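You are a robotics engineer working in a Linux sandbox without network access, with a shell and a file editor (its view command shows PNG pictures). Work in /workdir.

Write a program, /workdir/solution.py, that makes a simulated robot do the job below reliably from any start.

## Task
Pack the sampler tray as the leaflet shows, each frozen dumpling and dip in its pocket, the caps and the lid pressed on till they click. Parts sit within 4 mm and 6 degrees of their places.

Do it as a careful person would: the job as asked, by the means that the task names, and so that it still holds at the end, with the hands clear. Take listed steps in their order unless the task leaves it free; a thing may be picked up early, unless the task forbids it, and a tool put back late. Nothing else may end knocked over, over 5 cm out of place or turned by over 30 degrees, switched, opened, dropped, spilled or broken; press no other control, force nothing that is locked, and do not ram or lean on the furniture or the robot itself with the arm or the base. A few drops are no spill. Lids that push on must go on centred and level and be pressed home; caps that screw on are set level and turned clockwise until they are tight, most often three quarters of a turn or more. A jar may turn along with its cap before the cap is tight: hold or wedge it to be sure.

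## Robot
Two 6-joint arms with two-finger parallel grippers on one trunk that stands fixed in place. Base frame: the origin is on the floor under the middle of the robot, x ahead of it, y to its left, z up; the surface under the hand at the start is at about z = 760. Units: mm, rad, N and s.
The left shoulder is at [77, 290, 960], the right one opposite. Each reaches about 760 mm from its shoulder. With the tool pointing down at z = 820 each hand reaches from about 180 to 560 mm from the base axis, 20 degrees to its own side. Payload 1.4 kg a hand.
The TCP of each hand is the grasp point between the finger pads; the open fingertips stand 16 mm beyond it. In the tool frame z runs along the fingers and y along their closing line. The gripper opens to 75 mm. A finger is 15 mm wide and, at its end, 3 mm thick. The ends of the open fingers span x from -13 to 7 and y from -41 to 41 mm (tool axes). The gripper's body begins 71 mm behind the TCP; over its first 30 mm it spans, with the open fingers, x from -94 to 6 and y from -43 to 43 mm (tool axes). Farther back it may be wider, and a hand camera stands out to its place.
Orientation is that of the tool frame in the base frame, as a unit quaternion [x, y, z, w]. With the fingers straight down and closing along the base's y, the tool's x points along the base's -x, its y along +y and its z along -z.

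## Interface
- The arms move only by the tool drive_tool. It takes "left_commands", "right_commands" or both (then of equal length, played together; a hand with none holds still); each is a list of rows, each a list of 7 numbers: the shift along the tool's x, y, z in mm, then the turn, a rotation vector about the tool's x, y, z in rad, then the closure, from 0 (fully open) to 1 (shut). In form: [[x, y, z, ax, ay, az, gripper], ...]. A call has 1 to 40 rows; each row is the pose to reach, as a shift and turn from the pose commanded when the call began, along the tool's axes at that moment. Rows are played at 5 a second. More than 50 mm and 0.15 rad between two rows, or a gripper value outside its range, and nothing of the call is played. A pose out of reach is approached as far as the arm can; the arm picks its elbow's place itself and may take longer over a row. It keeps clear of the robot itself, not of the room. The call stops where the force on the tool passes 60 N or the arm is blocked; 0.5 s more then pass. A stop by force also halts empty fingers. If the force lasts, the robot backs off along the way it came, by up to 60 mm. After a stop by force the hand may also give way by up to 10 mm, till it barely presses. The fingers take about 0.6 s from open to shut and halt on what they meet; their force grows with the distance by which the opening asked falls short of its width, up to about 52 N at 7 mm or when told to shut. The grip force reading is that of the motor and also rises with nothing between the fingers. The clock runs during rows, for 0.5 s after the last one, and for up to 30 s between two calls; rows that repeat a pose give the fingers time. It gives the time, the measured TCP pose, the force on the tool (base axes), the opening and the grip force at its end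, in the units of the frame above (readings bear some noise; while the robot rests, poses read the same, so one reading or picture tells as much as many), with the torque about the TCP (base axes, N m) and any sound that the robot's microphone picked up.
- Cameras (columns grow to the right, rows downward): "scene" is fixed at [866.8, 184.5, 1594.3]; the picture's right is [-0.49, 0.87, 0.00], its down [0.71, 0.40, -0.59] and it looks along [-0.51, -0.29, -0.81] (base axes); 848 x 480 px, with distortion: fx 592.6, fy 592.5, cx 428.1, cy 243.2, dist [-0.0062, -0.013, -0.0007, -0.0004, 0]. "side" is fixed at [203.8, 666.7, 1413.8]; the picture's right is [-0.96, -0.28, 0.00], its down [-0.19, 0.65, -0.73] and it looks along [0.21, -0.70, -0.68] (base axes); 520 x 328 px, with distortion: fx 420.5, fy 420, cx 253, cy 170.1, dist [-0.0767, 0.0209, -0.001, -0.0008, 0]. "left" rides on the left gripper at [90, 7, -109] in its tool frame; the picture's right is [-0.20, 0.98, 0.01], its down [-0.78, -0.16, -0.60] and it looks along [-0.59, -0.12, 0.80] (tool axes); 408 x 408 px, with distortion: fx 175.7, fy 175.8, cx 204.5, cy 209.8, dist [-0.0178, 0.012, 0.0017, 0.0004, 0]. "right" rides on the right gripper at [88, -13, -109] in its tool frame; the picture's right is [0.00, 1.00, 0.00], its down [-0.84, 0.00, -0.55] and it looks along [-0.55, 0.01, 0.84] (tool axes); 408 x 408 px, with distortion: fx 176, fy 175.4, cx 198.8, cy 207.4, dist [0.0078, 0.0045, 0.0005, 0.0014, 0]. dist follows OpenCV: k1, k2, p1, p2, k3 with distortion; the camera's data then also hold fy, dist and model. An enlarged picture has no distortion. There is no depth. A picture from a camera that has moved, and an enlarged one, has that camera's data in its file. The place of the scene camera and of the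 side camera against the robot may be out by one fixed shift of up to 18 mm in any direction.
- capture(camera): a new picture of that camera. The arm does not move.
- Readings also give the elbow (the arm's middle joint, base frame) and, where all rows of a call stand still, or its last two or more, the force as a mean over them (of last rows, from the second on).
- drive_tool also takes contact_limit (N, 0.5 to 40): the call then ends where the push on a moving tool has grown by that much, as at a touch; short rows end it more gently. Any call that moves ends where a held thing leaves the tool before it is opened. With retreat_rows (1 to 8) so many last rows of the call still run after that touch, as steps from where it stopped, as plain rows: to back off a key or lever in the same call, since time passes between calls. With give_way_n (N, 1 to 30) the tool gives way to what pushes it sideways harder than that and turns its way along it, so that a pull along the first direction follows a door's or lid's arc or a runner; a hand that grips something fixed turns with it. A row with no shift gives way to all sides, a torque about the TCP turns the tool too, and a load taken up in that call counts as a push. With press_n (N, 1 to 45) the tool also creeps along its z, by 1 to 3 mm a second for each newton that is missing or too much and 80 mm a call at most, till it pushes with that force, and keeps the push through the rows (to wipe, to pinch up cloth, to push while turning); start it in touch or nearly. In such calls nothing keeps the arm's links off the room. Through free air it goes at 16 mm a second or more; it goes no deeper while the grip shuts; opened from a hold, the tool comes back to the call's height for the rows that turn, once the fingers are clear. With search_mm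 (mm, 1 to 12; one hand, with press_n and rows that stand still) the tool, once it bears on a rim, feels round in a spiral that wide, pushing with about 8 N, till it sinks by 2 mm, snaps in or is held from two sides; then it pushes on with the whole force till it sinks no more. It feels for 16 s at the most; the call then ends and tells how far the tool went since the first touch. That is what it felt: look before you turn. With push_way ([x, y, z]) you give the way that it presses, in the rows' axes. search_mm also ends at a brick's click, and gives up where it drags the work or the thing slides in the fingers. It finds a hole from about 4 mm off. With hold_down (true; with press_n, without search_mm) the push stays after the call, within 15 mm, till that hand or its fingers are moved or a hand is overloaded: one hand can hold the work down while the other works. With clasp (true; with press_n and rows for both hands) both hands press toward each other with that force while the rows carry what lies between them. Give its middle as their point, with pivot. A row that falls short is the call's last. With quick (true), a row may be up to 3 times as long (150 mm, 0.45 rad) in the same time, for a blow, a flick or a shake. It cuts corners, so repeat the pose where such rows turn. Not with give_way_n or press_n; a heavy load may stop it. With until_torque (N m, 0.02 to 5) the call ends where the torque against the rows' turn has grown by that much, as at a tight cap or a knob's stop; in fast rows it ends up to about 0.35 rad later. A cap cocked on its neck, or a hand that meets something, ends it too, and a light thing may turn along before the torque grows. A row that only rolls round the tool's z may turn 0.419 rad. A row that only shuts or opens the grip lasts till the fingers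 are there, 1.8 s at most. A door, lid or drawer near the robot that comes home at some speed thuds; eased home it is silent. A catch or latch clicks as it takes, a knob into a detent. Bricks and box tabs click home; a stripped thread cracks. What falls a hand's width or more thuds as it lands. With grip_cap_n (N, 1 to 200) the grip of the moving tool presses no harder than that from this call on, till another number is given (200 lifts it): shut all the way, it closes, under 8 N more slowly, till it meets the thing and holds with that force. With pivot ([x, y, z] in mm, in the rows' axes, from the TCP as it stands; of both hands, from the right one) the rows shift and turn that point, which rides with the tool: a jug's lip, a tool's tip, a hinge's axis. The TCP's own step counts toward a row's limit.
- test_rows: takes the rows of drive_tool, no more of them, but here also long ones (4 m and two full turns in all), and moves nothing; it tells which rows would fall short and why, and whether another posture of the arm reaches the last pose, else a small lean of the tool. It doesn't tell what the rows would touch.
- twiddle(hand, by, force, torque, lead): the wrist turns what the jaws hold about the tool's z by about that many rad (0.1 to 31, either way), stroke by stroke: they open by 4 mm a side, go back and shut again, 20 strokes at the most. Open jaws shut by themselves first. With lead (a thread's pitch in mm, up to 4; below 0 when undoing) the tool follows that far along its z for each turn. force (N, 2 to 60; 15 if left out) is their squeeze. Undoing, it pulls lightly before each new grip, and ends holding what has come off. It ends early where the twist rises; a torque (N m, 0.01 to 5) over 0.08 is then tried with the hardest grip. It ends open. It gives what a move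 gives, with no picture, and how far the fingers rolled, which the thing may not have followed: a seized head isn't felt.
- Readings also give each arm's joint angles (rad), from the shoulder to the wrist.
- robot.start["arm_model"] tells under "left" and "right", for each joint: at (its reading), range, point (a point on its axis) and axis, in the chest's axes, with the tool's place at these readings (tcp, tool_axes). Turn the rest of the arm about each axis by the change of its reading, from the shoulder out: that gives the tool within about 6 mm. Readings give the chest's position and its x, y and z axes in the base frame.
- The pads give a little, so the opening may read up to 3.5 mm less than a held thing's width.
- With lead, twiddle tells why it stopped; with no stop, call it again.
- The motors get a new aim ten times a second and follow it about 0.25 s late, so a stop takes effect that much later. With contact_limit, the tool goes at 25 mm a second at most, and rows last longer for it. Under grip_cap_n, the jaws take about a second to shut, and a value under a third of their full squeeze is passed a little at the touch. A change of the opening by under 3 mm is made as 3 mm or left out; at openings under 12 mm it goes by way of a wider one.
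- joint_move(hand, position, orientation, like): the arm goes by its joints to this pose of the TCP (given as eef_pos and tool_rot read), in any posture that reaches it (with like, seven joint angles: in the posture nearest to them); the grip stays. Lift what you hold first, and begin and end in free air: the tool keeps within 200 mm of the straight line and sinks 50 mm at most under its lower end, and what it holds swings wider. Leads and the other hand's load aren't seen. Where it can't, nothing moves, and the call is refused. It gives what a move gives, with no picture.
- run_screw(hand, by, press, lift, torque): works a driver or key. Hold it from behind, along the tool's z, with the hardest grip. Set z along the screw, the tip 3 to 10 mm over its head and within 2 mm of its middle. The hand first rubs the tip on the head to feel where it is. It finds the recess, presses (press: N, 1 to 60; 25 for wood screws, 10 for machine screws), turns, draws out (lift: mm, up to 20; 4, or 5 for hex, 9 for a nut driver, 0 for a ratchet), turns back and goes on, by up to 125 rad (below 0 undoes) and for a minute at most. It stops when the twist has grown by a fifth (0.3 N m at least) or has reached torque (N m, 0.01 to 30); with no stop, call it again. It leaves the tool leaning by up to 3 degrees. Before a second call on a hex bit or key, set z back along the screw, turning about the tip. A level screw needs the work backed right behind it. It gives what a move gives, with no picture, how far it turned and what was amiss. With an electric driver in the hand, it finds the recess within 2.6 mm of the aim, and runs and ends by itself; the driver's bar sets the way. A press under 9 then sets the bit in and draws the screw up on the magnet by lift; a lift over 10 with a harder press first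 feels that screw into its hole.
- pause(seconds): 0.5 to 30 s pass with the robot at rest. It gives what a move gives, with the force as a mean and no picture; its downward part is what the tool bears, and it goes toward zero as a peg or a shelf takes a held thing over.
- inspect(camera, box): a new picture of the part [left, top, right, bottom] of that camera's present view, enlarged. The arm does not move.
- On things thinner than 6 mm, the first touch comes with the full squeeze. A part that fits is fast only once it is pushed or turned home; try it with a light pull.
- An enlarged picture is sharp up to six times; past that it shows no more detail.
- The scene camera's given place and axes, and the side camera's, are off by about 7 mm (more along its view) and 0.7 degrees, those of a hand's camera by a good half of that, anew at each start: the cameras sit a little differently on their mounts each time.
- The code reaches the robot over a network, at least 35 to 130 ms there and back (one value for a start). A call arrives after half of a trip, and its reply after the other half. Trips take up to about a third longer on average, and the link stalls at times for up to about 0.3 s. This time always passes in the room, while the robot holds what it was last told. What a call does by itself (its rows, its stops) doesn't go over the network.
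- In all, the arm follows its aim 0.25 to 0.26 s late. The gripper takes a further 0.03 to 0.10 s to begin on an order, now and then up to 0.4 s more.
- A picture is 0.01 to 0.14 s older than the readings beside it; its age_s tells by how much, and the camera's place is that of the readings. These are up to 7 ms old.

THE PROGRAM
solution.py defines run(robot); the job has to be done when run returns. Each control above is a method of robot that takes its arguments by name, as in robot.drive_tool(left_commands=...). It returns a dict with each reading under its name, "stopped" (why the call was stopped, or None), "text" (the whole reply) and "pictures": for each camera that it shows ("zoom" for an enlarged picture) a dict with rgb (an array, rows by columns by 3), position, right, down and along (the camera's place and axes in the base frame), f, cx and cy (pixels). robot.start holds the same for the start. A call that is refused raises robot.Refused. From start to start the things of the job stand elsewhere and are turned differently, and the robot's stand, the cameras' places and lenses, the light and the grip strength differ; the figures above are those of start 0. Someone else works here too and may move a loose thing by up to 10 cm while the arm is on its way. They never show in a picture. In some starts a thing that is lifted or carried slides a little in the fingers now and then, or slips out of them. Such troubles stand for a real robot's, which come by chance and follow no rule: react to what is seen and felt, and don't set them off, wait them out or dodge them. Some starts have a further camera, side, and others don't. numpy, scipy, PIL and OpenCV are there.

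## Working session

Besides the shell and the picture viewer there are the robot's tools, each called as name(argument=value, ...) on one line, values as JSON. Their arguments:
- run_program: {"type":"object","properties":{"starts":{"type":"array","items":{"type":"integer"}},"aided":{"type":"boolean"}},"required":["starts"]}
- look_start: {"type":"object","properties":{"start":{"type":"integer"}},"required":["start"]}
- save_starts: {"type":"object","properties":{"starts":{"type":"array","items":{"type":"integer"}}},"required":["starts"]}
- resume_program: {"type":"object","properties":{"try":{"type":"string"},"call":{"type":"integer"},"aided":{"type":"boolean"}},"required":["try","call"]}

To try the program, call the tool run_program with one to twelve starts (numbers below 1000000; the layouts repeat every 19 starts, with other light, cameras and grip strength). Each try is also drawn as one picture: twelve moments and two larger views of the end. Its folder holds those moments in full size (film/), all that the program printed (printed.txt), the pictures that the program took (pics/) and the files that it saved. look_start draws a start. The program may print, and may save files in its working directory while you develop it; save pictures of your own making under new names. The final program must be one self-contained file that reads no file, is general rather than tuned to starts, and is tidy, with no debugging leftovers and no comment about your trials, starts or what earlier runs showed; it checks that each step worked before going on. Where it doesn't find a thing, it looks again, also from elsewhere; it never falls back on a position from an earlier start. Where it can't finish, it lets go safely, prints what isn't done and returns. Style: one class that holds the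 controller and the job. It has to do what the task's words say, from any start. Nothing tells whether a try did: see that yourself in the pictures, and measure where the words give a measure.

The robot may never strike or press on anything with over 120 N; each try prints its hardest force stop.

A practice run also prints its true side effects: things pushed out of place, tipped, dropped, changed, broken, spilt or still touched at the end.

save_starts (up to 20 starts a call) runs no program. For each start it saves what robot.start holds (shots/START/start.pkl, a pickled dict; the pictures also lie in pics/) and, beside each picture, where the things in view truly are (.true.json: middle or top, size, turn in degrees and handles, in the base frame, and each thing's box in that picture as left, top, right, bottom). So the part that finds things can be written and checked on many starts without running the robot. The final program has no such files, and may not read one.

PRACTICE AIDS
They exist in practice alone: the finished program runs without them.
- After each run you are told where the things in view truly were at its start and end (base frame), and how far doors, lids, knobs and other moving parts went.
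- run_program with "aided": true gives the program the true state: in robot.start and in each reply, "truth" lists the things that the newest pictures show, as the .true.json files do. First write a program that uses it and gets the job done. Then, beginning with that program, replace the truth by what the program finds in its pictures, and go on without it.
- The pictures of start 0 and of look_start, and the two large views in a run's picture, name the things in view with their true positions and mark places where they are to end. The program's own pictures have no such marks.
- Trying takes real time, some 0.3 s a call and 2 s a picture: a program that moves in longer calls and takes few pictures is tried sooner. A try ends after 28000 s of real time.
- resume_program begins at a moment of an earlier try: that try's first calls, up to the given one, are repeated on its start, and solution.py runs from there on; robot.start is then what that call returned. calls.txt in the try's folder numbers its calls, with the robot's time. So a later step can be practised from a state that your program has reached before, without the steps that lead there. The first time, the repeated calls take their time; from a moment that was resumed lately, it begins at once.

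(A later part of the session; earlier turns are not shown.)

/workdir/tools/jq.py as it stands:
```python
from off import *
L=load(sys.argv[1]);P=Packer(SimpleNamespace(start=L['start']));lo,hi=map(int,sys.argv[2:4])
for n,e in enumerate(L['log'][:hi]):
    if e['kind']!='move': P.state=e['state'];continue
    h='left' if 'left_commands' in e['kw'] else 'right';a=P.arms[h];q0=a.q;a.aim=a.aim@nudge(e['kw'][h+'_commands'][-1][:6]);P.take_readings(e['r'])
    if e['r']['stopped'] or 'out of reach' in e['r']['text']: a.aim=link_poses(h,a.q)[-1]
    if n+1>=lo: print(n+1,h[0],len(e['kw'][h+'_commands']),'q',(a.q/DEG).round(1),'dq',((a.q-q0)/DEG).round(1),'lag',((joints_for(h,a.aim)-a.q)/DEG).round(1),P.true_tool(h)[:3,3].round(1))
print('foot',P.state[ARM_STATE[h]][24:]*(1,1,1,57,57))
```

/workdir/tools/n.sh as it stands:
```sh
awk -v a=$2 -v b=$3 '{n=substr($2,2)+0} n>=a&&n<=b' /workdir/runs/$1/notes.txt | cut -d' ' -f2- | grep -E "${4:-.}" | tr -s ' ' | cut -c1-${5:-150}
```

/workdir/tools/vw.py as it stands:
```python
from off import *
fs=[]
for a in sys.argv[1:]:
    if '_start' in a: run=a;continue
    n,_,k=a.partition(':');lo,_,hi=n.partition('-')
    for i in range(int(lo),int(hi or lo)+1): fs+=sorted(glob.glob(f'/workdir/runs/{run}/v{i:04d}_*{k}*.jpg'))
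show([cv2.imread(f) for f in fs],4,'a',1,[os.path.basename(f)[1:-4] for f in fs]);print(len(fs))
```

```bash
cd /workdir/tools; python jq.py 026_start67 513 520 | cut -c1-170; python jq.py 026_start67 548 560| cut -c1-170; python vw.py 026_start67 518:tray 520:tray 523:tray 529:tray 535:tray 541:tray 520:held; sh n.sh 026_start62 414 470 . 130 | head -50
```

```text
514 r 1 q [  3.7  42.1  90.3   9.8  68.8 -23. ] dq [-0.  0.  0.  0. -0.  0.] lag [ 0.  -0.1 -0.4  0.  -0.  -0. ] [ 585.7 -224.9  823.2]
515 r 6 q [  3.6  37.   85.5  19.9  68.7 -23. ] dq [-0.1 -5.1 -4.9 10.1 -0.1  0. ] lag [ 0.1 -1.5 -1.4  0.1 -0.2 -0. ] [ 584.7 -224.5  877.2]
517 r 14 q [ 44.5  60.2  41.8  45.  117.4  38.2] dq [ 40.9  23.2 -43.6  25.1  48.7  61.2] lag [ 0.1 -1.4 -0.6 -0.7  0.7  0.2] [523.9  80.5 880.4]
519 r 5 q [ 44.5  61.3  47.9  38.3 117.5  38.6] dq [-0.   1.1  6.1 -6.7  0.1  0.4] lag [ 0.   0.5 -0.1 -1.3  0.9  0.4] [523.8  79.8 843.5]
foot [-1.24 -0.49  0.34 -0.15 -0.7 ]
549 r 13 q [  3.7  37.4  85.8  18.8  69.5 -22.8] dq [ -6.8  40.9 -14.5 -53.6 -28.6 -62. ] lag [-0.3  0.6 -1.  -1.3 -1.  -0.2] [ 586.3 -223.7  874.5]
550 r 5 q [  3.6  40.8  89.3  12.   69.  -22.7] dq [-0.2  3.4  3.5 -6.8 -0.5  0.1] lag [-0.2  0.9  0.3 -1.8 -0.6  0.4] [ 586.4 -224.   837.1]
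551 r 2 q [  3.7  40.8  89.3  12.1  69.1 -22.8] dq [ 0.1  0.  -0.   0.1  0.1 -0.1] lag [-0.1  1.  -0.6 -0.8 -0.4 -0.3] [ 586.3 -224.3  837. ]
552 r 2 q [  3.7  40.8  89.3  12.1  69.1 -22.7] dq [ 0.   0.   0.   0.  -0.   0.1] lag [-0.   1.2 -0.6 -0.7 -0.2 -0.1] [ 586.2 -224.2  836.9]
553 r 2 q [  3.7  40.8  89.2  12.1  69.1 -22.7] dq [-0.   0.1 -0.1  0.   0.  -0. ] lag [ 0.   1.3 -0.5 -1.4 -0.3  0. ] [ 586.4 -224.2  836.8]
554 r 2 q [  3.7  40.9  89.2  12.1  69.1 -22.7] dq [-0.  0. -0.  0.  0.  0.] lag [ 0.   1.5 -0.6 -0.7 -0.3 -0. ] [ 586.4 -224.2  836.5]
555 r 5 q [  3.7  41.2  89.2  11.5  69.  -22.5] dq [-0.   0.3 -0.  -0.6 -0.1  0.2] lag [ 0.1  1.9  1.2 -3.4  0.5  0.3] [ 587.9 -223.8  835.2]
556 r 5 q [  3.8  41.3  89.5  10.7  68.9 -22.4] dq [ 0.1  0.1  0.3 -0.8 -0.1  0.1] lag [-0.   2.   1.  -3.   0.5 -0.6] [ 588.7 -223.5  833.8]
557 r 6 q [  3.8  41.3  89.9   9.9  68.8 -22.3] dq [ 0.   0.   0.4 -0.8 -0.1  0.1] lag [ 0.   2.3  0.8 -2.7  0.6 -0.7] [ 589.1 -223.1  833. ]
558 r 1 q [  3.8  41.2  89.8  10.   68.7 -22.3] dq [ 0.  -0.1 -0.1  0.1 -0.1  0. ] lag [ 0.  -0.3 -0.5 -0.8 -0.1 -0. ] [ 589.2 -222.7  833.9]
559 r 1 q [  3.8  41.2  89.9   9.8  68.7 -22.3] dq [-0.  -0.   0.1 -0.3  0.  -0. ] lag [ 0.  -0.3 -0.6 -0.6 -0.1 -0. ] [ 589.9 -222.7  834.2]
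560 r 4 q [  3.8  38.2  86.6  15.9  68.8 -22.3] dq [ 0.  -3.  -3.3  6.1  0.1 -0. ] lag [ 0.  -1.2 -0.5  0.6 -0.1 -0. ] [ 591.  -222.7  867.7]
foot [-1.24 -0.49  0.34 -0.15 -0.7 ]
6
#414 gripped 34.5 35.60234412696341 [ 1.4 1.09 -0.69 0. -0. 0. ]
#416 held_whitecap sup 0.91 shown 0.70 sur 1.0 [-1.3 -0.7 0.3 0.1 0.1 -0. ] sc 0.00 fit-true [-1.2 -2.2 0.8] yaw 0 tilt 0
#418 tray sup 0.55 shown 0.23 sur 1.6 [-0.2 -2.1 -0.4 -0. 0.2 -0.6] 
#418 tray sup 0.55 shown 0.23 sur 1.6 [-0.2 -2.1 -0.4 -0.1 0.2 -0.6] 
#420 tray sup 0.84 shown 0.76 sur 0.9 [-0.4 -1.1 -0.4 0.1 0. -0.2] 
#422 tray sup 0.55 shown 0.23 sur 1.6 [-0.1 -0.1 -0.4 -0. 0.2 -0.3] 
#422 tray sup 0.54 shown 0.23 sur 1.3 [-0. -0. -0.5 -0.1 0.2 -0.4] 
#422 held_whitecap sup 0.77 shown 0.68 sur 0.3 [-0.1 -0.4 0. -0.2 0.4 0. ] sc 0.00 fit-true [-0.9 0.5 -0.1] yaw 0 tilt 0
#424 tray sup 0.70 shown 0.24 sur 3.2 [ 0.1 -0.1 -0.4 0.3 0.1 0.1] 
#424 held_whitecap sup 0.84 shown 0.70 sur 0.4 [ 0.6 -0.2 -0.3 0.3 -0.7 0. ] sc 0.00 fit-true [0.1 0.7 0.6] yaw 0 tilt 1
#438 settle 13 [-3.6 -0.1 -1.1 0.4 -0.1 0.4] 
#439 creep 1 [3.2 4.95 7.06] [-4.6, 1.1, -0.5]
#440 creep 1 [5.02 5.16 6.75] [-3.9, 1.6, 0.7]
#441 creep 1 [8.04 5.52 7.65] [-0.5, -0.2, 0.0]
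#442 creep 0 [12.51 1.7 14.35] [-4.4, 2.2, 0.0]
#443 creep 0 [16.7 -2.5 20.24] [-2.6, 1.4, -1.0]
#444 creep 1 [15.15 -2.37 8.2 ] [-5.5, 1.0, -0.3]
#445 creep 1 [18.01 -2.08 8.33] [-3.7, 0.3, 1.0]
#446 creep 1 [22.49 -1.6 7.77] [-2.1, 0.9, 0.4]
#448 tray sup 0.57 shown 0.25 sur 2.7 [ 0.2 0.6 -0.6 -0.1 0.1 -0.6] 
#448 tray sup 0.57 shown 0.25 sur 1.8 [ 0.3 0.8 -0.6 -0.1 0.2 -0.8] 
#448 held_whitecap sup 0.81 shown 0.70 sur 0.2 [-0.3 0.1 0.1 -0.2 0.5 -0. ] sc 0.00 fit-true [-0.7 0.2 0.5] yaw 0 tilt 1
#450 tray sup 0.67 shown 0.25 sur 3.1 [-0.4 -0.2 -0.4 0.3 0.2 0. ] 
#450 held_whitecap sup 0.84 shown 0.68 sur 0.3 [ 0.4 -0.1 -0.2 0.1 -0.4 0. ] sc 0.00 fit-true [-0.2 0.5 0.6] yaw 0 tilt 1
#464 settle 13 [-3.8 -0.1 -2.1 -0.2 0.6 0.5] 
#465 creep 1 [2.6 5.21 8.02] [-2.8, 1.0, 1.1]
#466 creep 1 [4.49 5.41 7.51] [-3.2, 1.4, -0.1]
#467 creep 1 [6.45 5.83 8.6 ] [-3.6, 0.8, 0.2]
#468 creep 0 [ 9.9 0.74 14.12] [2.5, -0.6, 0.7]
#469 creep 0 [11.63 -1.68 16.98] [-2.2, 0.9, -0.6]
#470 creep 1 [10.62 -1.46 8.76] [-1.1, 0.8, 0.5]
```

```bash
cd /workdir && wc -l src/* && cat src/a_head.py src/e_motion.py
```

```text
  248 src/a_head.py
  125 src/b_shapes.py
  384 src/c_sight.py
  241 src/d_parts.py
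  299 src/e_motion.py
  371 src/f_job.py
 1668 total
"""Pack the dumpling sampler tray as its leaflet shows.

The arms' readings are some degrees off, so the program first calibrates both arms and their
cameras against the edges of the sampler tray. Every part is then found by its outline, looked
at again just before it is gripped, measured in the hand, set down and checked where it lies.
Units are mm, rad, N and s; poses are 4 x 4 matrices.
"""
from itertools import product
from types import SimpleNamespace

import cv2
import numpy as np
from numpy.lib.stride_tricks import sliding_window_view
from scipy.linalg import block_diag
from scipy.spatial import Delaunay
from scipy.spatial.transform import Rotation

DEG = np.pi / 180
SIDE = {"left": 1.0, "right": -1.0}
OTHER = {"left": "right", "right": "left"}
JOINT_MIN = np.array([-1.4, -1.46, 0.55, -1.47, 0.6, -1.99])
JOINT_MAX = np.array([1.4, 1.99, 2.9, 1.47, 2.55, 1.99])
STRAIGHT_ELBOW = 0.45
JOINT_STIFFNESS = np.array([80, 80, 80, 10, 10, 10]) * 1000.0
DEAD_BAND = np.array([0.25, 0.78, 0.65, 0.52, 0.52, 0.42]) * DEG
JOINT_JERK = np.array([0.04, 0.06, 0.12, 0.06, 0.06, 0.06]) * DEG
FINGERS_DOWN = np.diag([-1.0, 1.0, -1.0, 1.0])
WRIST_TO_TCP = np.array([-43.96, 0.0, -166.3])
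LINK_MASSES = [(1, (0, 0, 132), 1.4), (2, (130, 0, 50), 1.0), (3, (0, 0, -50), 0.45),
               (4, (0, 0, -10), 0.4), (5, (0, 0, -80), 0.6)]

# The calibration state: the tray's x, y, top z, yaw and scale, then for each arm six joint
# offsets, sags and backlashes, the step of its camera on the bracket and the shift and tilt of its foot.
ARM_STATE = {"left": slice(5, 34), "right": slice(34, 63)}

# The sampler tray at scale 1, from the middle of its top; +x is the end with the round pockets.
LONG_POCKETS = [(x, y) for y in (43.9, 0.0, -43.9) for x in (-85.05, -23.58, 37.89)]
ROUND_POCKETS = [(93.55, 31.2), (93.55, -31.2)]
POCKET_DEPTH, LEDGE_DEPTH, TRAY_HEIGHT = 6.5, 7.3, 11.7
CAP_SEAT, LID_SEAT = 15.0, -6.0
STEEL_FLOOR = 4.0
RIGHTED = 20 * DEG
TOLERANCE = 4.0, 6 * DEG
CELL = 80
PATIENCE = 9
SURE, LIKELY = 0.62, 0.5
VIEWPOINTS = [(-60, 90, 210), (25, 150, 140), (-150, 0, 140), (25, -150, 140), (-60, -90, 210)]

# How far a part may be from its expected pose: mm along and degrees about its axes.
LOOSE, STRADDLED, SEATED = (8, 8, 3, 0.3, 0.3, 15), (2, 2, 1.5, 0.2, 0.2, 2), (4, 4, 0.5, 1, 1, 8)
HELD, HELD_LID, SLIPPED = (2, 1.5, 0.4, 1, 1, 2), (0.6, 0.5, 0.15, 0.2, 0.2, 2), (6, 2, 4, 3, 10, 4)
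COCKED, TUMBLED = (2, 2, 2, 3 * DEG, 3 * DEG, 0), (0, 0, 0, 4 * DEG, 10 * DEG, 0)

# The leaflet's layout, leftward and upward from the foot of its panel FROM ABOVE: three dark figures and its border,
# the icons of the four steps that fill the tray, the two pots as seen from their icon, and the panel's middle.
LEAFLET_LEAN = 30 * DEG
LEAFLET_FIGURES = [[(54.2, 76.0), (54.2, 11.2), (-54.2, 11.2), (-54.2, 76.0)],
                   [(169.8, 74.0), (180.6, 28.0), (85.4, 12.0), (74.2, 58.8)],
                   [(291.8, 232.8), (303.0, 191.2), (217.8, 176.4), (207.0, 218.8)],
                   [(327.4, 284.8), (-71.0, 284.8), (-71.0, 0.0), (327.4, 0.0)]]
STEP_ICONS = np.array([(74.0, 247.8), (-53.0, 247.8), (201.4, 163.8), (74.0, 163.8)])
DRAWN_POTS = np.array([(51.4, -28.6), (55.4, -46.2)])
PLAN_MIDDLE, PLAN_SCALE = np.array([0.0, 43.6]), np.array([-0.436, 0.44])

# Hue (degrees) and saturation of the things' colours.
COLOURS = {"white": (40, 0.06), "green": (93, 0.4), "purple": (285, 0.3),
           "red": (6, 0.8), "yellow": (48, 0.7), "teal": (178, 0.5)}


def shift(x=0.0, y=0.0, z=0.0):
    """A pure translation; arrays give a stack of poses."""
    place = np.stack(np.broadcast_arrays(x, y, z), -1)
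    pose = np.tile(np.eye(4), place.shape[:-1] + (1, 1))
    pose[..., :3, 3] = place
    return pose


def turn(axis, angle):
    """A pure rotation about axis 0, 1 or 2; an array gives a stack of poses."""
    i, j = (axis + 1) % 3, (axis + 2) % 3
    pose = np.zeros(np.shape(angle) + (4, 4))
    pose[..., axis, axis] = pose[..., 3, 3] = 1
    pose[..., i, i] = pose[..., j, j] = np.cos(angle)
    pose[..., j, i] = np.sin(angle)
    pose[..., i, j] = -pose[..., j, i]
    return pose


def nudge(step):
    """The pose for a step: a shift and a rotation vector."""
    pose = shift(*step[:3])
    pose[:3, :3] = cv2.Rodrigues(np.array(step[3:], float))[0]
    return pose


def step_between(start, end):
    """The step, in the axes of start, that leads from one pose to another."""
    move = np.linalg.solve(start, end)
    return np.r_[move[:3, 3], Rotation.from_matrix(move[:3, :3]).as_rotvec()]


def carry(pose, points):
    """Points given in a pose's frame, in the outer frame; a stack of poses gives a stack of point sets."""
    return np.asarray(points, float) @ np.swapaxes(pose[..., :3, :3], -1, -2) + (pose[:3, 3] if pose.ndim == 2 else pose[:, None, :3, 3])


def heading(pose):
    return np.arctan2(pose[1, 0], pose[0, 0])


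def unit(vectors):
    return vectors / (np.linalg.norm(vectors, axis=-1, keepdims=True) + 1e-9)


def slopes(function, at, size=1e-5):
    """The Jacobian of a vector function by differences."""
    base = function(at)
    return np.array([function(at + size * e) - base for e in np.eye(len(at))]).T / size


def link_poses(hand, q):
    """The frames of the six links and, last, of the tool."""
    side = SIDE[hand]
    frames = [shift(60, 300 * side, 960) @ turn(2, -side * q[0])]
    for link in (shift(20) @ turn(1, q[1]),
                 shift(z=264) @ turn(1, q[2] - np.pi / 2),
                 shift(245, 0, 60) @ turn(1, q[3] - np.pi / 2),
                 shift(z=-74.04) @ turn(0, side * (q[4] - np.pi / 2)),
                 turn(2, side * q[5]),
                 shift(*WRIST_TO_TCP) @ FINGERS_DOWN):
        frames.append(frames[-1] @ link)
    return frames


def joints_for(hand, tool):
    """Joint angles for a tool pose or a stack of them; NaN where the arm is too short."""
    side = SIDE[hand]
    palm = tool @ FINGERS_DOWN
    wrist = tool[..., :3, 3] - palm[..., :3, :3] @ WRIST_TO_TCP - (60, 300 * side, 960)
    swing = np.arctan2(wrist[..., 1], wrist[..., 0])
    local = turn(2, -swing) @ palm
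    pitch = np.arctan2(local[..., 0, 2], local[..., 2, 2])
    lean = np.arcsin(np.clip(-local[..., 1, 2], -1, 1))
    roll = np.arctan2(local[..., 1, 0], local[..., 1, 1])
    out = np.hypot(wrist[..., 0], wrist[..., 1]) - 20 + 74.04 * np.sin(pitch)
    up = wrist[..., 2] + 74.04 * np.cos(pitch)
    fore = np.hypot(245, 60)
    cosine = (out ** 2 + up ** 2 - 264 ** 2 - fore ** 2) / (2 * 264 * fore)
    bend = np.arccos(np.where(np.abs(cosine) <= 1, cosine, np.nan))
    lift = np.arctan2(out, up) - np.arctan2(fore * np.sin(bend), 264 + fore * cosine)
    elbow = bend + np.arctan2(60, 245)
    return np.stack([-side * swing, lift, elbow, pitch - lift - elbow + np.pi,
                     np.pi / 2 + side * lean, side * roll], -1)


def footing(hand, errors, q, sense):
    """The shift and tilt of an arm's foot, which fade as it gets straight; sense is 1 for read joints, -1 for true ones."""
    side = SIDE[hand]
    outward = errors[0] * np.cos(q[..., 0]) - side * errors[1] * np.sin(q[..., 0])
    share = np.clip(20 * (q[..., 2] - 0.24 - 0.09 * sense * np.sign(outward)) / (np.abs(outward) + 1e-6), 0, 1)
    x, y, z, roll, pitch = np.multiply.outer(errors, share)
    return shift(60 + x, 300 * side + y, 960 + z) @ turn(0, roll) @ turn(1, pitch) @ shift(-60, -300 * side, -960)


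def joint_axes(hand, frames):
    side = SIDE[hand]
    return np.array([sign * frame[:3, axis] for frame, axis, sign
                     in zip(frames, (2, 1, 1, 1, 0, 2), (-side, 1, 1, 1, side, side))])


def arm_jacobian(hand, q):
    """How the tool steps, in its own axes, for a turn of each joint."""
    *frames, tool = link_poses(hand, q)
    axes = joint_axes(hand, frames)
    levers = tool[:3, 3] - np.array(frames)[:, :3, 3]
    return np.c_[np.cross(axes, levers) @ tool[:3, :3], axes @ tool[:3, :3]].T


def joint_give(hand, q, force):
    """How far the soft joints give when the tool is pushed up with a force."""
    return force * link_poses(hand, q)[-1][2, :3] @ arm_jacobian(hand, q)[:3] / JOINT_STIFFNESS


def weight_torques(hand, q):
    """The torques (N m) that the arm's own weight puts on its joints."""
    frames = link_poses(hand, q)[:6]
    axes, torques = joint_axes(hand, frames), np.zeros(6)
    for link, middle, mass in LINK_MASSES:
        levers = carry(frames[link], middle) - np.array(frames)[:, :3, 3]
        about = (np.cross(levers, (0, 0, -9.81e-3 * mass)) * axes).sum(1)
        torques[:link + 1] += about[:link + 1]
    return torques


def hand_pose(place, yaw, pitch=0.0, lean=0.0):
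    """A tool pose whose camera looks along yaw; pitch tips the fingers that way."""
    return shift(*place) @ turn(2, yaw) @ turn(0, lean) @ turn(1, -pitch) @ FINGERS_DOWN


def rounded_box(half_x, half_y, radius, spacing):
    """Points on a rounded rectangle at z = 0, with their outward normals."""
    points, normals = [], []
    arc = int(np.ceil(radius * np.pi / 2 / spacing))
    inner = np.array([half_x - radius, half_y - radius, 0])
    for angle in (np.arange(4 * arc) + 0.5) * np.pi / 2 / max(arc, 1):
        normals.append(np.array([np.cos(angle), np.sin(angle), 0]))
        points.append(np.sign(normals[-1]) * inner + radius * normals[-1])
    for axis, sign in product((0, 1), (1, -1)):
        count = int(2 * inner[1 - axis] / spacing + 0.5)
        for along in (2 * np.arange(count) + 1) / max(count, 1) - 1:
            normals.append(sign * np.eye(3)[axis])
            points.append(normals[-1] * (inner + radius) + along * inner * np.eye(3)[1 - axis])
    return np.array(points), np.array(normals)


def corners(xs, ys, zs):
    return np.array(list(product(xs, ys, zs)), float)


def project(view, points):
    """Pixels of base-frame points in a view."""
    local = (np.asarray(points, float) - view.eye[:3, 3]) @ view.eye[:3, :3]
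    return view.f * local[..., :2] / np.maximum(local[..., 2:], 1) + view.centre


def cast(view, pixels, height):
    """Where the rays through pixels meet a level plane."""
    flat = (pixels - view.centre) / view.f
    rays = np.c_[flat, np.ones(len(flat))] @ view.eye[:3, :3].T
    return view.eye[:3, 3] + rays * (height - view.eye[2, 3]) / np.minimum(rays[:, 2:], -0.01)


def sample(image, pixels):
    """Interpolated image values at an array of pixels; zero outside."""
    grid = pixels.astype(np.float32).reshape(len(pixels), -1, 2)
    return cv2.remap(image, grid, None, cv2.INTER_LINEAR).reshape(pixels.shape[:-1] + image.shape[2:])


def blur(image, size):
    return cv2.GaussianBlur(image, (0, 0), size)


def either_way(vectors):
    """Plane vectors extended so that their dot product is also high when they point opposite ways."""
    x, y = np.moveaxis(vectors, -1, 0)
    return np.stack([0.6 * x, 0.6 * y, x * x - y * y, 2 * x * y], -1)


    # Moving

    def readings_for(self, hand, tool):
        """The joint readings at which the tool really has this pose, or each of a stack of poses."""
        errors, q = self.state[ARM_STATE[hand]], joints_for(hand, tool)
        foot = footing(hand, errors[24:], np.nan_to_num(q), -1)
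        q = np.where(q[..., 2:3] > STRAIGHT_ELBOW, joints_for(hand, np.linalg.solve(foot, tool)) - errors[:6], np.nan)
        return q - errors[6:12] * weight_torques(hand, q if q.ndim == 1 else self.arms[hand].q)

    def play(self, hand, aims, **options):
        """Send the tool through these commanded poses; False if something stopped it."""
        arm, poses = self.arms[hand], []
        for aim in aims:
            start = poses[-1] if poses else arm.aim
            step = step_between(start, aim)
            parts = int(max(np.linalg.norm(step[:3]) / 48, np.linalg.norm(step[3:]) / 0.145)) + 1
            poses += [start @ nudge(step * (part + 1) / parts) for part in range(parts)]
        for first in range(0, len(poses), 40):
            rows = [[*step_between(arm.aim, pose).tolist(), arm.closure] for pose in poses[first:first + 40]]
            self.take_readings(self.robot.drive_tool(**{hand + "_commands": rows}, **options))
            arm.aim = poses[first:first + 40][-1]
            if self.reply["stopped"] or "out of reach" in self.reply["text"]:
                arm.aim, arm.adrift = link_poses(hand, arm.q + DEAD_BAND * arm.way * (not self.reply["stopped"]))[-1], True
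                return False
        return True

    def regain_aim(self, hand):
        """After a stop, find the commanded pose anew: it lies midway between where the joints rest coming from either side."""
        arm, rests = self.arms[hand], []
        arm.adrift = False
        for sense in (1, -1):
            away = link_poses(hand, arm.q + 3 * sense * DEAD_BAND * (1, 1, -1, 1, 1, 1))[-1]
            self.play(hand, [away, away, arm.aim, arm.aim])
            rests.append(arm.q)
        self.note("REGAIN", step_between(arm.aim, link_poses(hand, np.mean(rests, axis=0))[-1]) / (1, 1, 1, DEG, DEG, DEG))
        arm.aim, arm.lags = link_poses(hand, np.mean(rests, axis=0))[-1], arm.lags - arm.lags.mean(0)

    def aim_for(self, hand, q, ways=0):
        """The pose to command for joints that come these ways to these readings, against friction and the load's weight."""
        arm = self.arms[hand]
        friction = (arm.lags[1] - arm.lags[0]) / 2
        friction[1] *= 0.3 + 0.07 * weight_torques(hand, q)[1]
        sag = joint_give(hand, q, arm.load.kind.weight) if arm.load else 0
        return link_poses(hand, q + arm.lags.mean(0) + ways * friction + sag)[-1]

    def follow(self, hand, path, learn=0.12):
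        """Go through joint readings in free air, and learn by how much each joint lags."""
        arm, aims, ways = self.arms[hand], [], np.zeros(6)
        path = [np.clip(q, JOINT_MIN - 0.12, JOINT_MAX + 0.07) for q in path if np.isfinite(q).all()] or [arm.q]
        for before, q in zip([arm.q, *path], path):
            ways = np.where(np.abs(q - before) > 2e-4, np.sign(q - before), ways)
            aims.append(self.aim_for(hand, q, ways))
        if not self.play(hand, aims + aims[-1:]):
            return False
        arm.lags += learn * (path[-1] - arm.q) * [ways < 0, ways > 0]
        arm.lags = np.clip(arm.lags, -DEAD_BAND - 2 * DEG, DEAD_BAND + 2 * DEG)
        return True

    def slide(self, hand, tool, pace=12.0, learn=0.12):
        """Move the tool in a straight line, pace mm a row."""
        start = self.true_tool(hand)
        step = step_between(start, tool)
        rows = int(max(np.linalg.norm(step[:3]) / pace, np.linalg.norm(step[3:]) / 0.08)) + 1
        path = np.array([self.readings_for(hand, start @ nudge(step * row / rows)) for row in range(rows + 1)])
        return self.follow(hand, path[1:] + np.nan_to_num(self.arms[hand].q - path[0]), learn)

    def settle(self, hand, tool, tolerance):
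        """Bring the tool within tolerance (mm sideways and in height, degrees of tilt and yaw) with few joints.

        False if it can't even get near.
        """
        arm = self.arms[hand]
        lags = arm.lags.copy()
        weigh = block_diag(tool[:3, :3], tool[:3, :3] / DEG) / np.array(tolerance)[[0, 0, 1, 2, 2, 3], None]
        for _ in range(13):
            miss = weigh @ step_between(self.true_tool(hand), tool)
            if miss @ miss < 1:
                break
            rates, choices = weigh @ arm_jacobian(hand, arm.q), []
            for used in list(product((0, 1), repeat=6))[1:]:
                change = np.linalg.lstsq(rates * used, miss, rcond=None)[0] * used
                choices.append((np.sum((miss - rates @ change) ** 2) + np.sum((rates * used * JOINT_JERK) ** 2), change))
            self.follow(hand, [arm.q + min(choices, key=lambda choice: choice[0])[1]], learn=0.55)
        arm.lags += 0.8 * (lags - arm.lags)
        return np.linalg.norm(step_between(self.true_tool(hand), tool) / (6, 6, 6, 0.08, 0.08, 0.08)) < 1

    def relax(self, hand):
        """Stop pushing, so that the joints rest in their friction."""
        self.play(hand, [self.aim_for(hand, self.arms[hand].q)])

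    def set_fingers(self, hand, gap, **options):
        arm = self.arms[hand]
        arm.closure = float(np.clip(1 - gap / 75, 0, 1))
        self.play(hand, [arm.aim], **options)

    def reachable(self, hand, tools):
        q = self.readings_for(hand, tools)
        return ((q > JOINT_MIN) & (q < JOINT_MAX)).all(-1)

    def raised(self, hand, tool, height):
        """The pose this far above another, tipped outward where the arm would be too short."""
        hinge = unit(np.cross(tool[:3, 3] - (60, 300 * SIDE[hand], 0), (0, 0, 1))) @ tool[:3, :3]
        for angle in np.arange(0, 45, 1.5) * DEG:
            pose = shift(z=height) @ tool @ nudge(np.r_[0, 0, 0, angle * hinge])
            q = self.readings_for(hand, pose)
            if q[2] > JOINT_MIN[2] - 0.1 and q[3] < JOINT_MAX[3] + 0.04:
                break
        return pose

    def rise(self, hand):
        """Lift the hand straight up till fingers and load are above the small parts."""
        tool, load = self.true_tool(hand), self.arms[hand].load
        lowest = load.pose[2, 3] if load else tool[2, 3] - 16
        tops = [pose[2, 3] + size[2] for pose, size in self.part_solids(load) if np.linalg.norm(pose[:2, 3] - tool[:2, 3]) < 60]
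        height = max(tops + [self.table + 40]) + 16 - lowest
        if height > 3:
            self.slide(hand, self.raised(hand, tool, height), learn=0)

    def travel(self, hand, tool):
        """Take the tool to a pose by as low a way as keeps the hand and its load clear of everything."""
        if hand != self.busy:
            self.park(self.busy)
        arm, routes, self.busy = self.arms[hand], [], hand
        arm.trim = shift()
        start = self.true_tool(hand)
        points = np.vstack(hand_points(max(arm.gap, 75 * (1 - arm.closure))))
        if arm.load:
            points = np.r_[points, self.body_of(arm.load.kind, arm.hold)]
        step, goal = step_between(start, tool), self.readings_for(hand, tool)
        if not np.isfinite(goal).all():
            return
        rows = int(max(np.linalg.norm(step[:3]) / 36, np.linalg.norm(step[3:]) / 0.12, np.abs(goal - arm.q).max() / 0.14)) + 2
        tools = np.array([self.tool_at(hand, q, 0, self.state) for q in np.linspace(arm.q, goal, rows)])
        for draw, level in product((0, 70, 140), (0, 85, 105, 130, 170)):
            tools[:, :3, 3] = np.linspace(start[:3, 3], tool[:3, 3], rows)
            tools[:, 0, 3] -= draw * np.sin(np.linspace(0, np.pi, rows))
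            route = np.array([self.raised(hand, pose, max(0, self.table + level - pose[2, 3])) for pose in tools])
            routes.append((self.room(carry(route, points), self.solids(arm.load)).min(), route))
            if routes[-1][0] > 13:
                break
        route = max(routes, key=lambda route: int(route[0] / 3))[1]
        route = [route[0]] * int(route[0, 2, 3] > start[2, 3] + 5) + [*route] + [route[-1]] * int(route[-1, 2, 3] > tool[2, 3] + 5)
        self.follow(hand, [self.readings_for(hand, pose) for pose in route] + [goal])
        if arm.adrift and tool[2, 3] > self.table + 70:
            self.regain_aim(hand)

    def park(self, hand):
        self.rise(hand)
        self.travel(hand, hand_pose((230, 450 * SIDE[hand], 1000), 0.1 * SIDE[hand], 0.25))

    def face(self, hand, points, eye, margin=8, ease=30):
        """Bring a hand's camera near a place from which it sees these points, and take their picture."""
        arm, random, count = self.arms[hand], self.random, 1500
        swing = np.arctan2(eye[1] - 300 * SIDE[hand], eye[0] + 60)
        tools = hand_pose((0, 0, 0), swing + random.uniform(-1.3, 1.3, count), random.uniform(-0.2, 1.1, count),
                          random.uniform(-0.3, 0.3, count))
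        strays = random.standard_normal((count, 3)) * random.choice((3, 15, 40, 90), (count, 1))
        tools[:, :3, 3] = eye + strays - tools[:, :3, :3] @ arm.mount[:3, 3]
        local = carry(np.linalg.inv(tools @ arm.mount), points)
        seen = (np.abs(local[..., 0]) < local[..., 2]) & (np.abs(local[..., 1] + 0.48 * local[..., 2]) < 0.55 * local[..., 2])
        rays = (eye + strays)[:, None] - points
        seen &= points[:, 0] + rays[..., 0] * (845 - points[:, 2]) / np.maximum(rays[..., 2], 50) > 155  # past the plate's edge
        costs = np.linalg.norm(strays, axis=1) + 500 * (1 - seen.mean(1))
        q = self.readings_for(hand, tools)
        costs += ease * np.abs(q - arm.q).max(1) + 150 * np.maximum(1 - q[:, 2], 0)
        usable = self.reachable(hand, tools) & (tools[:, 0, 3] > 230) & (tools[:, 2, 3] > self.table + 85)
        body, solids = np.vstack(hand_points(75)), self.solids(arm.load)
        if not arm.load:
            arm.closure = 0.0
        for tool in tools[usable][np.argsort(costs[usable])]:
            if self.room(carry(tool, body), solids).min() > 30:
                self.travel(hand, tool)
                break
        return self.look(hand, points, margin)

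    # Planning

    def leaflet_solid(self):
        """The leaflet with its stand; far away as long as it isn't known."""
        return [(self.leaflet @ turn(1, LEAFLET_LEAN) @ shift(195, 128, -100), (200, 205, 390))]

    def tray_solid(self):
        return [(self.tray_pose() @ shift(z=-TRAY_HEIGHT * self.scale), np.array([125.5, 74.8, TRAY_HEIGHT]) * self.scale)]

    def part_solids(self, apart):
        return [(part.pose, np.array(part.kind.size) * self.scale) for part in self.everything() if part is not apart]

    def solids(self, apart=None):
        """Pose and size of all that stands in the way, apart from one thing."""
        return self.tray_solid() + self.part_solids(apart) + self.leaflet_solid() + ROBOT_BODY

    @staticmethod
    def room(points, solids):
        """How far each point is from the nearest of these solids."""
        room = np.full(points.shape[:-1], np.inf)
        for pose, (half_x, half_y, height) in solids:
            x, y, z = np.moveaxis((points - pose[:3, 3]) @ pose[:3, :3], -1, 0)
            radius = half_y if half_y < 30 else 5
            beside = np.hypot(np.maximum(np.abs(x) - half_x + radius, 0), np.maximum(np.abs(y) - half_y + radius, 0))
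            room = np.minimum(room, np.maximum(beside - radius, z - height))
        return room

    def strain(self, hand, tools, gap, apart, rise=20):
        """How hard each of these tool poses is to reach and how cramped it is; inf where it can't be done."""
        usable = self.reachable(hand, tools) & self.reachable(hand, shift(z=rise) @ tools)
        q, solids = self.readings_for(hand, tools)[usable], self.solids(apart)
        fingers, rest = (carry(tools[usable], points) for points in hand_points(gap))
        near = np.minimum(self.room(rest, solids), rest[..., 2] - self.table).min(-1)
        strain = np.full(usable.shape, np.inf)
        strain[usable] = ((q[:, 5] / 2.4) ** 4 + (0.82 / q[:, 2]) ** 4 + np.maximum(1 - near / 14, 0) ** 2 * 8 + 30 * (near < 3)
                          + np.maximum(1 - self.room(fingers, solids).min(-1) / 2.5, 0) ** 2 / 4)
        return strain

    def grasps(self, kind):
        """The ways to hold a part: the tool's pose in its frame, the width gripped and how awkward that is."""
        grasps = []
        leans = range(-24, 25, 3) if kind is DUMPLING else (-9, 0, 9) if kind.roll else [0]
        for (yaw, width), pitch, lean in product(kind.widths.items(), range(-36 if kind.roll else -18, 49, 6), leans):
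            tool = hand_pose((0, 0, kind.waist * self.scale), yaw * DEG, pitch * DEG, lean * DEG) @ shift(2 * bool(kind.roll), 0, -16)
            spare = carry(tool, hand_points(width)[0])[:, 2].min() - kind.low * self.scale
            tool = tool @ shift(z=max(3, spare / -tool[2, 2]))
            grasps.append(SimpleNamespace(tool=tool, width=width * self.scale, cost=((pitch - 5) / 28) ** 2 + (lean / 9) ** 2 + abs(yaw) / 120))
        return grasps

    def free_spots(self, thing):
        """Random poses at which a part can be laid aside: where the dumplings stood, or on the table well away."""
        count, random = 4000, self.random
        poses = shift(random.uniform(230, 640, count), random.uniform(-500, 300, count), self.table)
        poses = poses @ turn(2, random.uniform(0, 2 * np.pi, count))
        bodies = self.body_of(thing.kind, poses)
        feet = self.body_of(thing.kind, poses @ np.diag([0.6, 0.6, 0, 1]))[..., :2]
        on_steel = (self.steel.find_simplex(feet) >= 0).all(1) & (thing.kind is not LID)
        on_table = (self.worktop.find_simplex(feet) >= 0).all(1)
        on_table &= np.linalg.norm(bodies[..., :2] - (self.steel.min_bound + self.steel.max_bound) / 2, axis=2).min(1) > 185
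        poses[on_steel, 2, 3] += STEEL_FLOOR * self.scale
        return poses[(on_steel | on_table) & (self.room(bodies, self.solids(thing)).min(1) > 12)][:80]

    def best_moves(self, thing, kind, starts, ends):
        """The easiest move of a part with one grip, for each start and end; either may be a single pose.

        After setbacks chance has a say, so that a grip that fails isn't tried for ever.
        """
        grasps = self.grasps(kind)
        if len(starts) + len(ends) > 2:
            grasps = [grasp for grasp in grasps if grasp.cost < 6]
        turns = turn(2, np.arange(kind.turns) * 2 * np.pi / kind.turns)
        tools, options = turns[:, None] @ np.array([grasp.tool for grasp in grasps]), []
        for hand in SIDE:
            take, put = np.broadcast_arrays(*(self.strain(hand, poses[:, None, None] @ tools, grasps[0].width + 11, thing,
                                                          kind.size[2] / 2) for poses in (starts, ends)))
            take = take + self.random.uniform(0, 1, take.shape[1:]) ** 0.2 * 2 * max(self.setbacks - 1, 0)
            costs = take.min(1) + put.min(1) + [grasp.cost for grasp in grasps]
            options.append([SimpleNamespace(cost=costs[i, g], hand=hand, grasp=grasps[g], thing=thing,
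                                            take=turns[take[i, :, g].argmin()], put=turns[put[i, :, g].argmin()])
                            for i, g in enumerate(costs.argmin(1))])
        return [min(pair, key=lambda move: move.cost) for pair in zip(*options)]

    def rolled(self, kind, roll):
        """The pose, over a spot, of a toppled dumpling that has been rolled back to this angle."""
        return shift(z=toppled(DUMPLING, roll).waist * self.scale) @ turn(0, roll - kind.roll) @ shift(z=-kind.waist * self.scale)

    def relays(self, thing, seat):
        """Moves of a part to free spots, each with the cost of what has to follow.

        A toppled dumpling is rolled back till it drops onto its foot, or first laid on its side where that can be done.
        """
        kind, spots, moves = thing.kind, self.free_spots(thing), []
        if kind.roll:
            rightings = self.best_moves(thing, ON_SIDE, spots, spots @ self.rolled(ON_SIDE, RIGHTED))
            ways = [(self.rolled(kind, 0 if kind is LEANING else RIGHTED), [5 * kind.roll * self.over_tray(thing.pose)] * len(spots)),
                    (self.rolled(kind, ON_SIDE.roll - 2 * DEG), [move.cost + 3 for move in rightings])]
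        else:
            ways = [(shift(), [move.cost + 2 for move in self.best_moves(thing, kind, spots, seat[None])])]
        for posture, costs in ways:
            for move, spot, cost in zip(self.best_moves(thing, kind, thing.pose[None], spots @ posture), spots, costs):
                move.cost, move.slot, move.spot, move.put = move.cost + cost, None, spot, posture @ move.put
                moves.append(move)
        return moves

    def plan(self, slot):
        """The next move for a slot: a fitting part goes into it, or first to a spot from where that is easier.

        Parts that have gone astray come first. A lid that lies askew on the tray is laid flat before it is put on again.
        """
        seat, things = self.seat(slot), self.alike(self.things, slot)
        things = [thing for thing in things if thing.kind.roll or self.over_tray(thing.pose, 15)] or things
        move = min((self.best_moves(thing, thing.kind, thing.pose[None], seat[None])[0] for thing in things),
                   key=lambda move: (move.cost, move.thing.pose[1, 3]))
        move.slot = slot
        move.cost += np.inf if move.thing.kind.roll else 25 * (slot.kind is LID and self.covered())
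        if move.cost > 3:
            move = min([move] + self.relays(move.thing, seat), key=lambda option: option.cost)
        if not np.isfinite(move.cost):
            raise RuntimeError(f"a {slot.colour} {slot.kind.name} or its place is out of reach")
        return move

    def seat(self, slot):
        return self.tray_pose() @ shift(*slot.place * self.scale)
```

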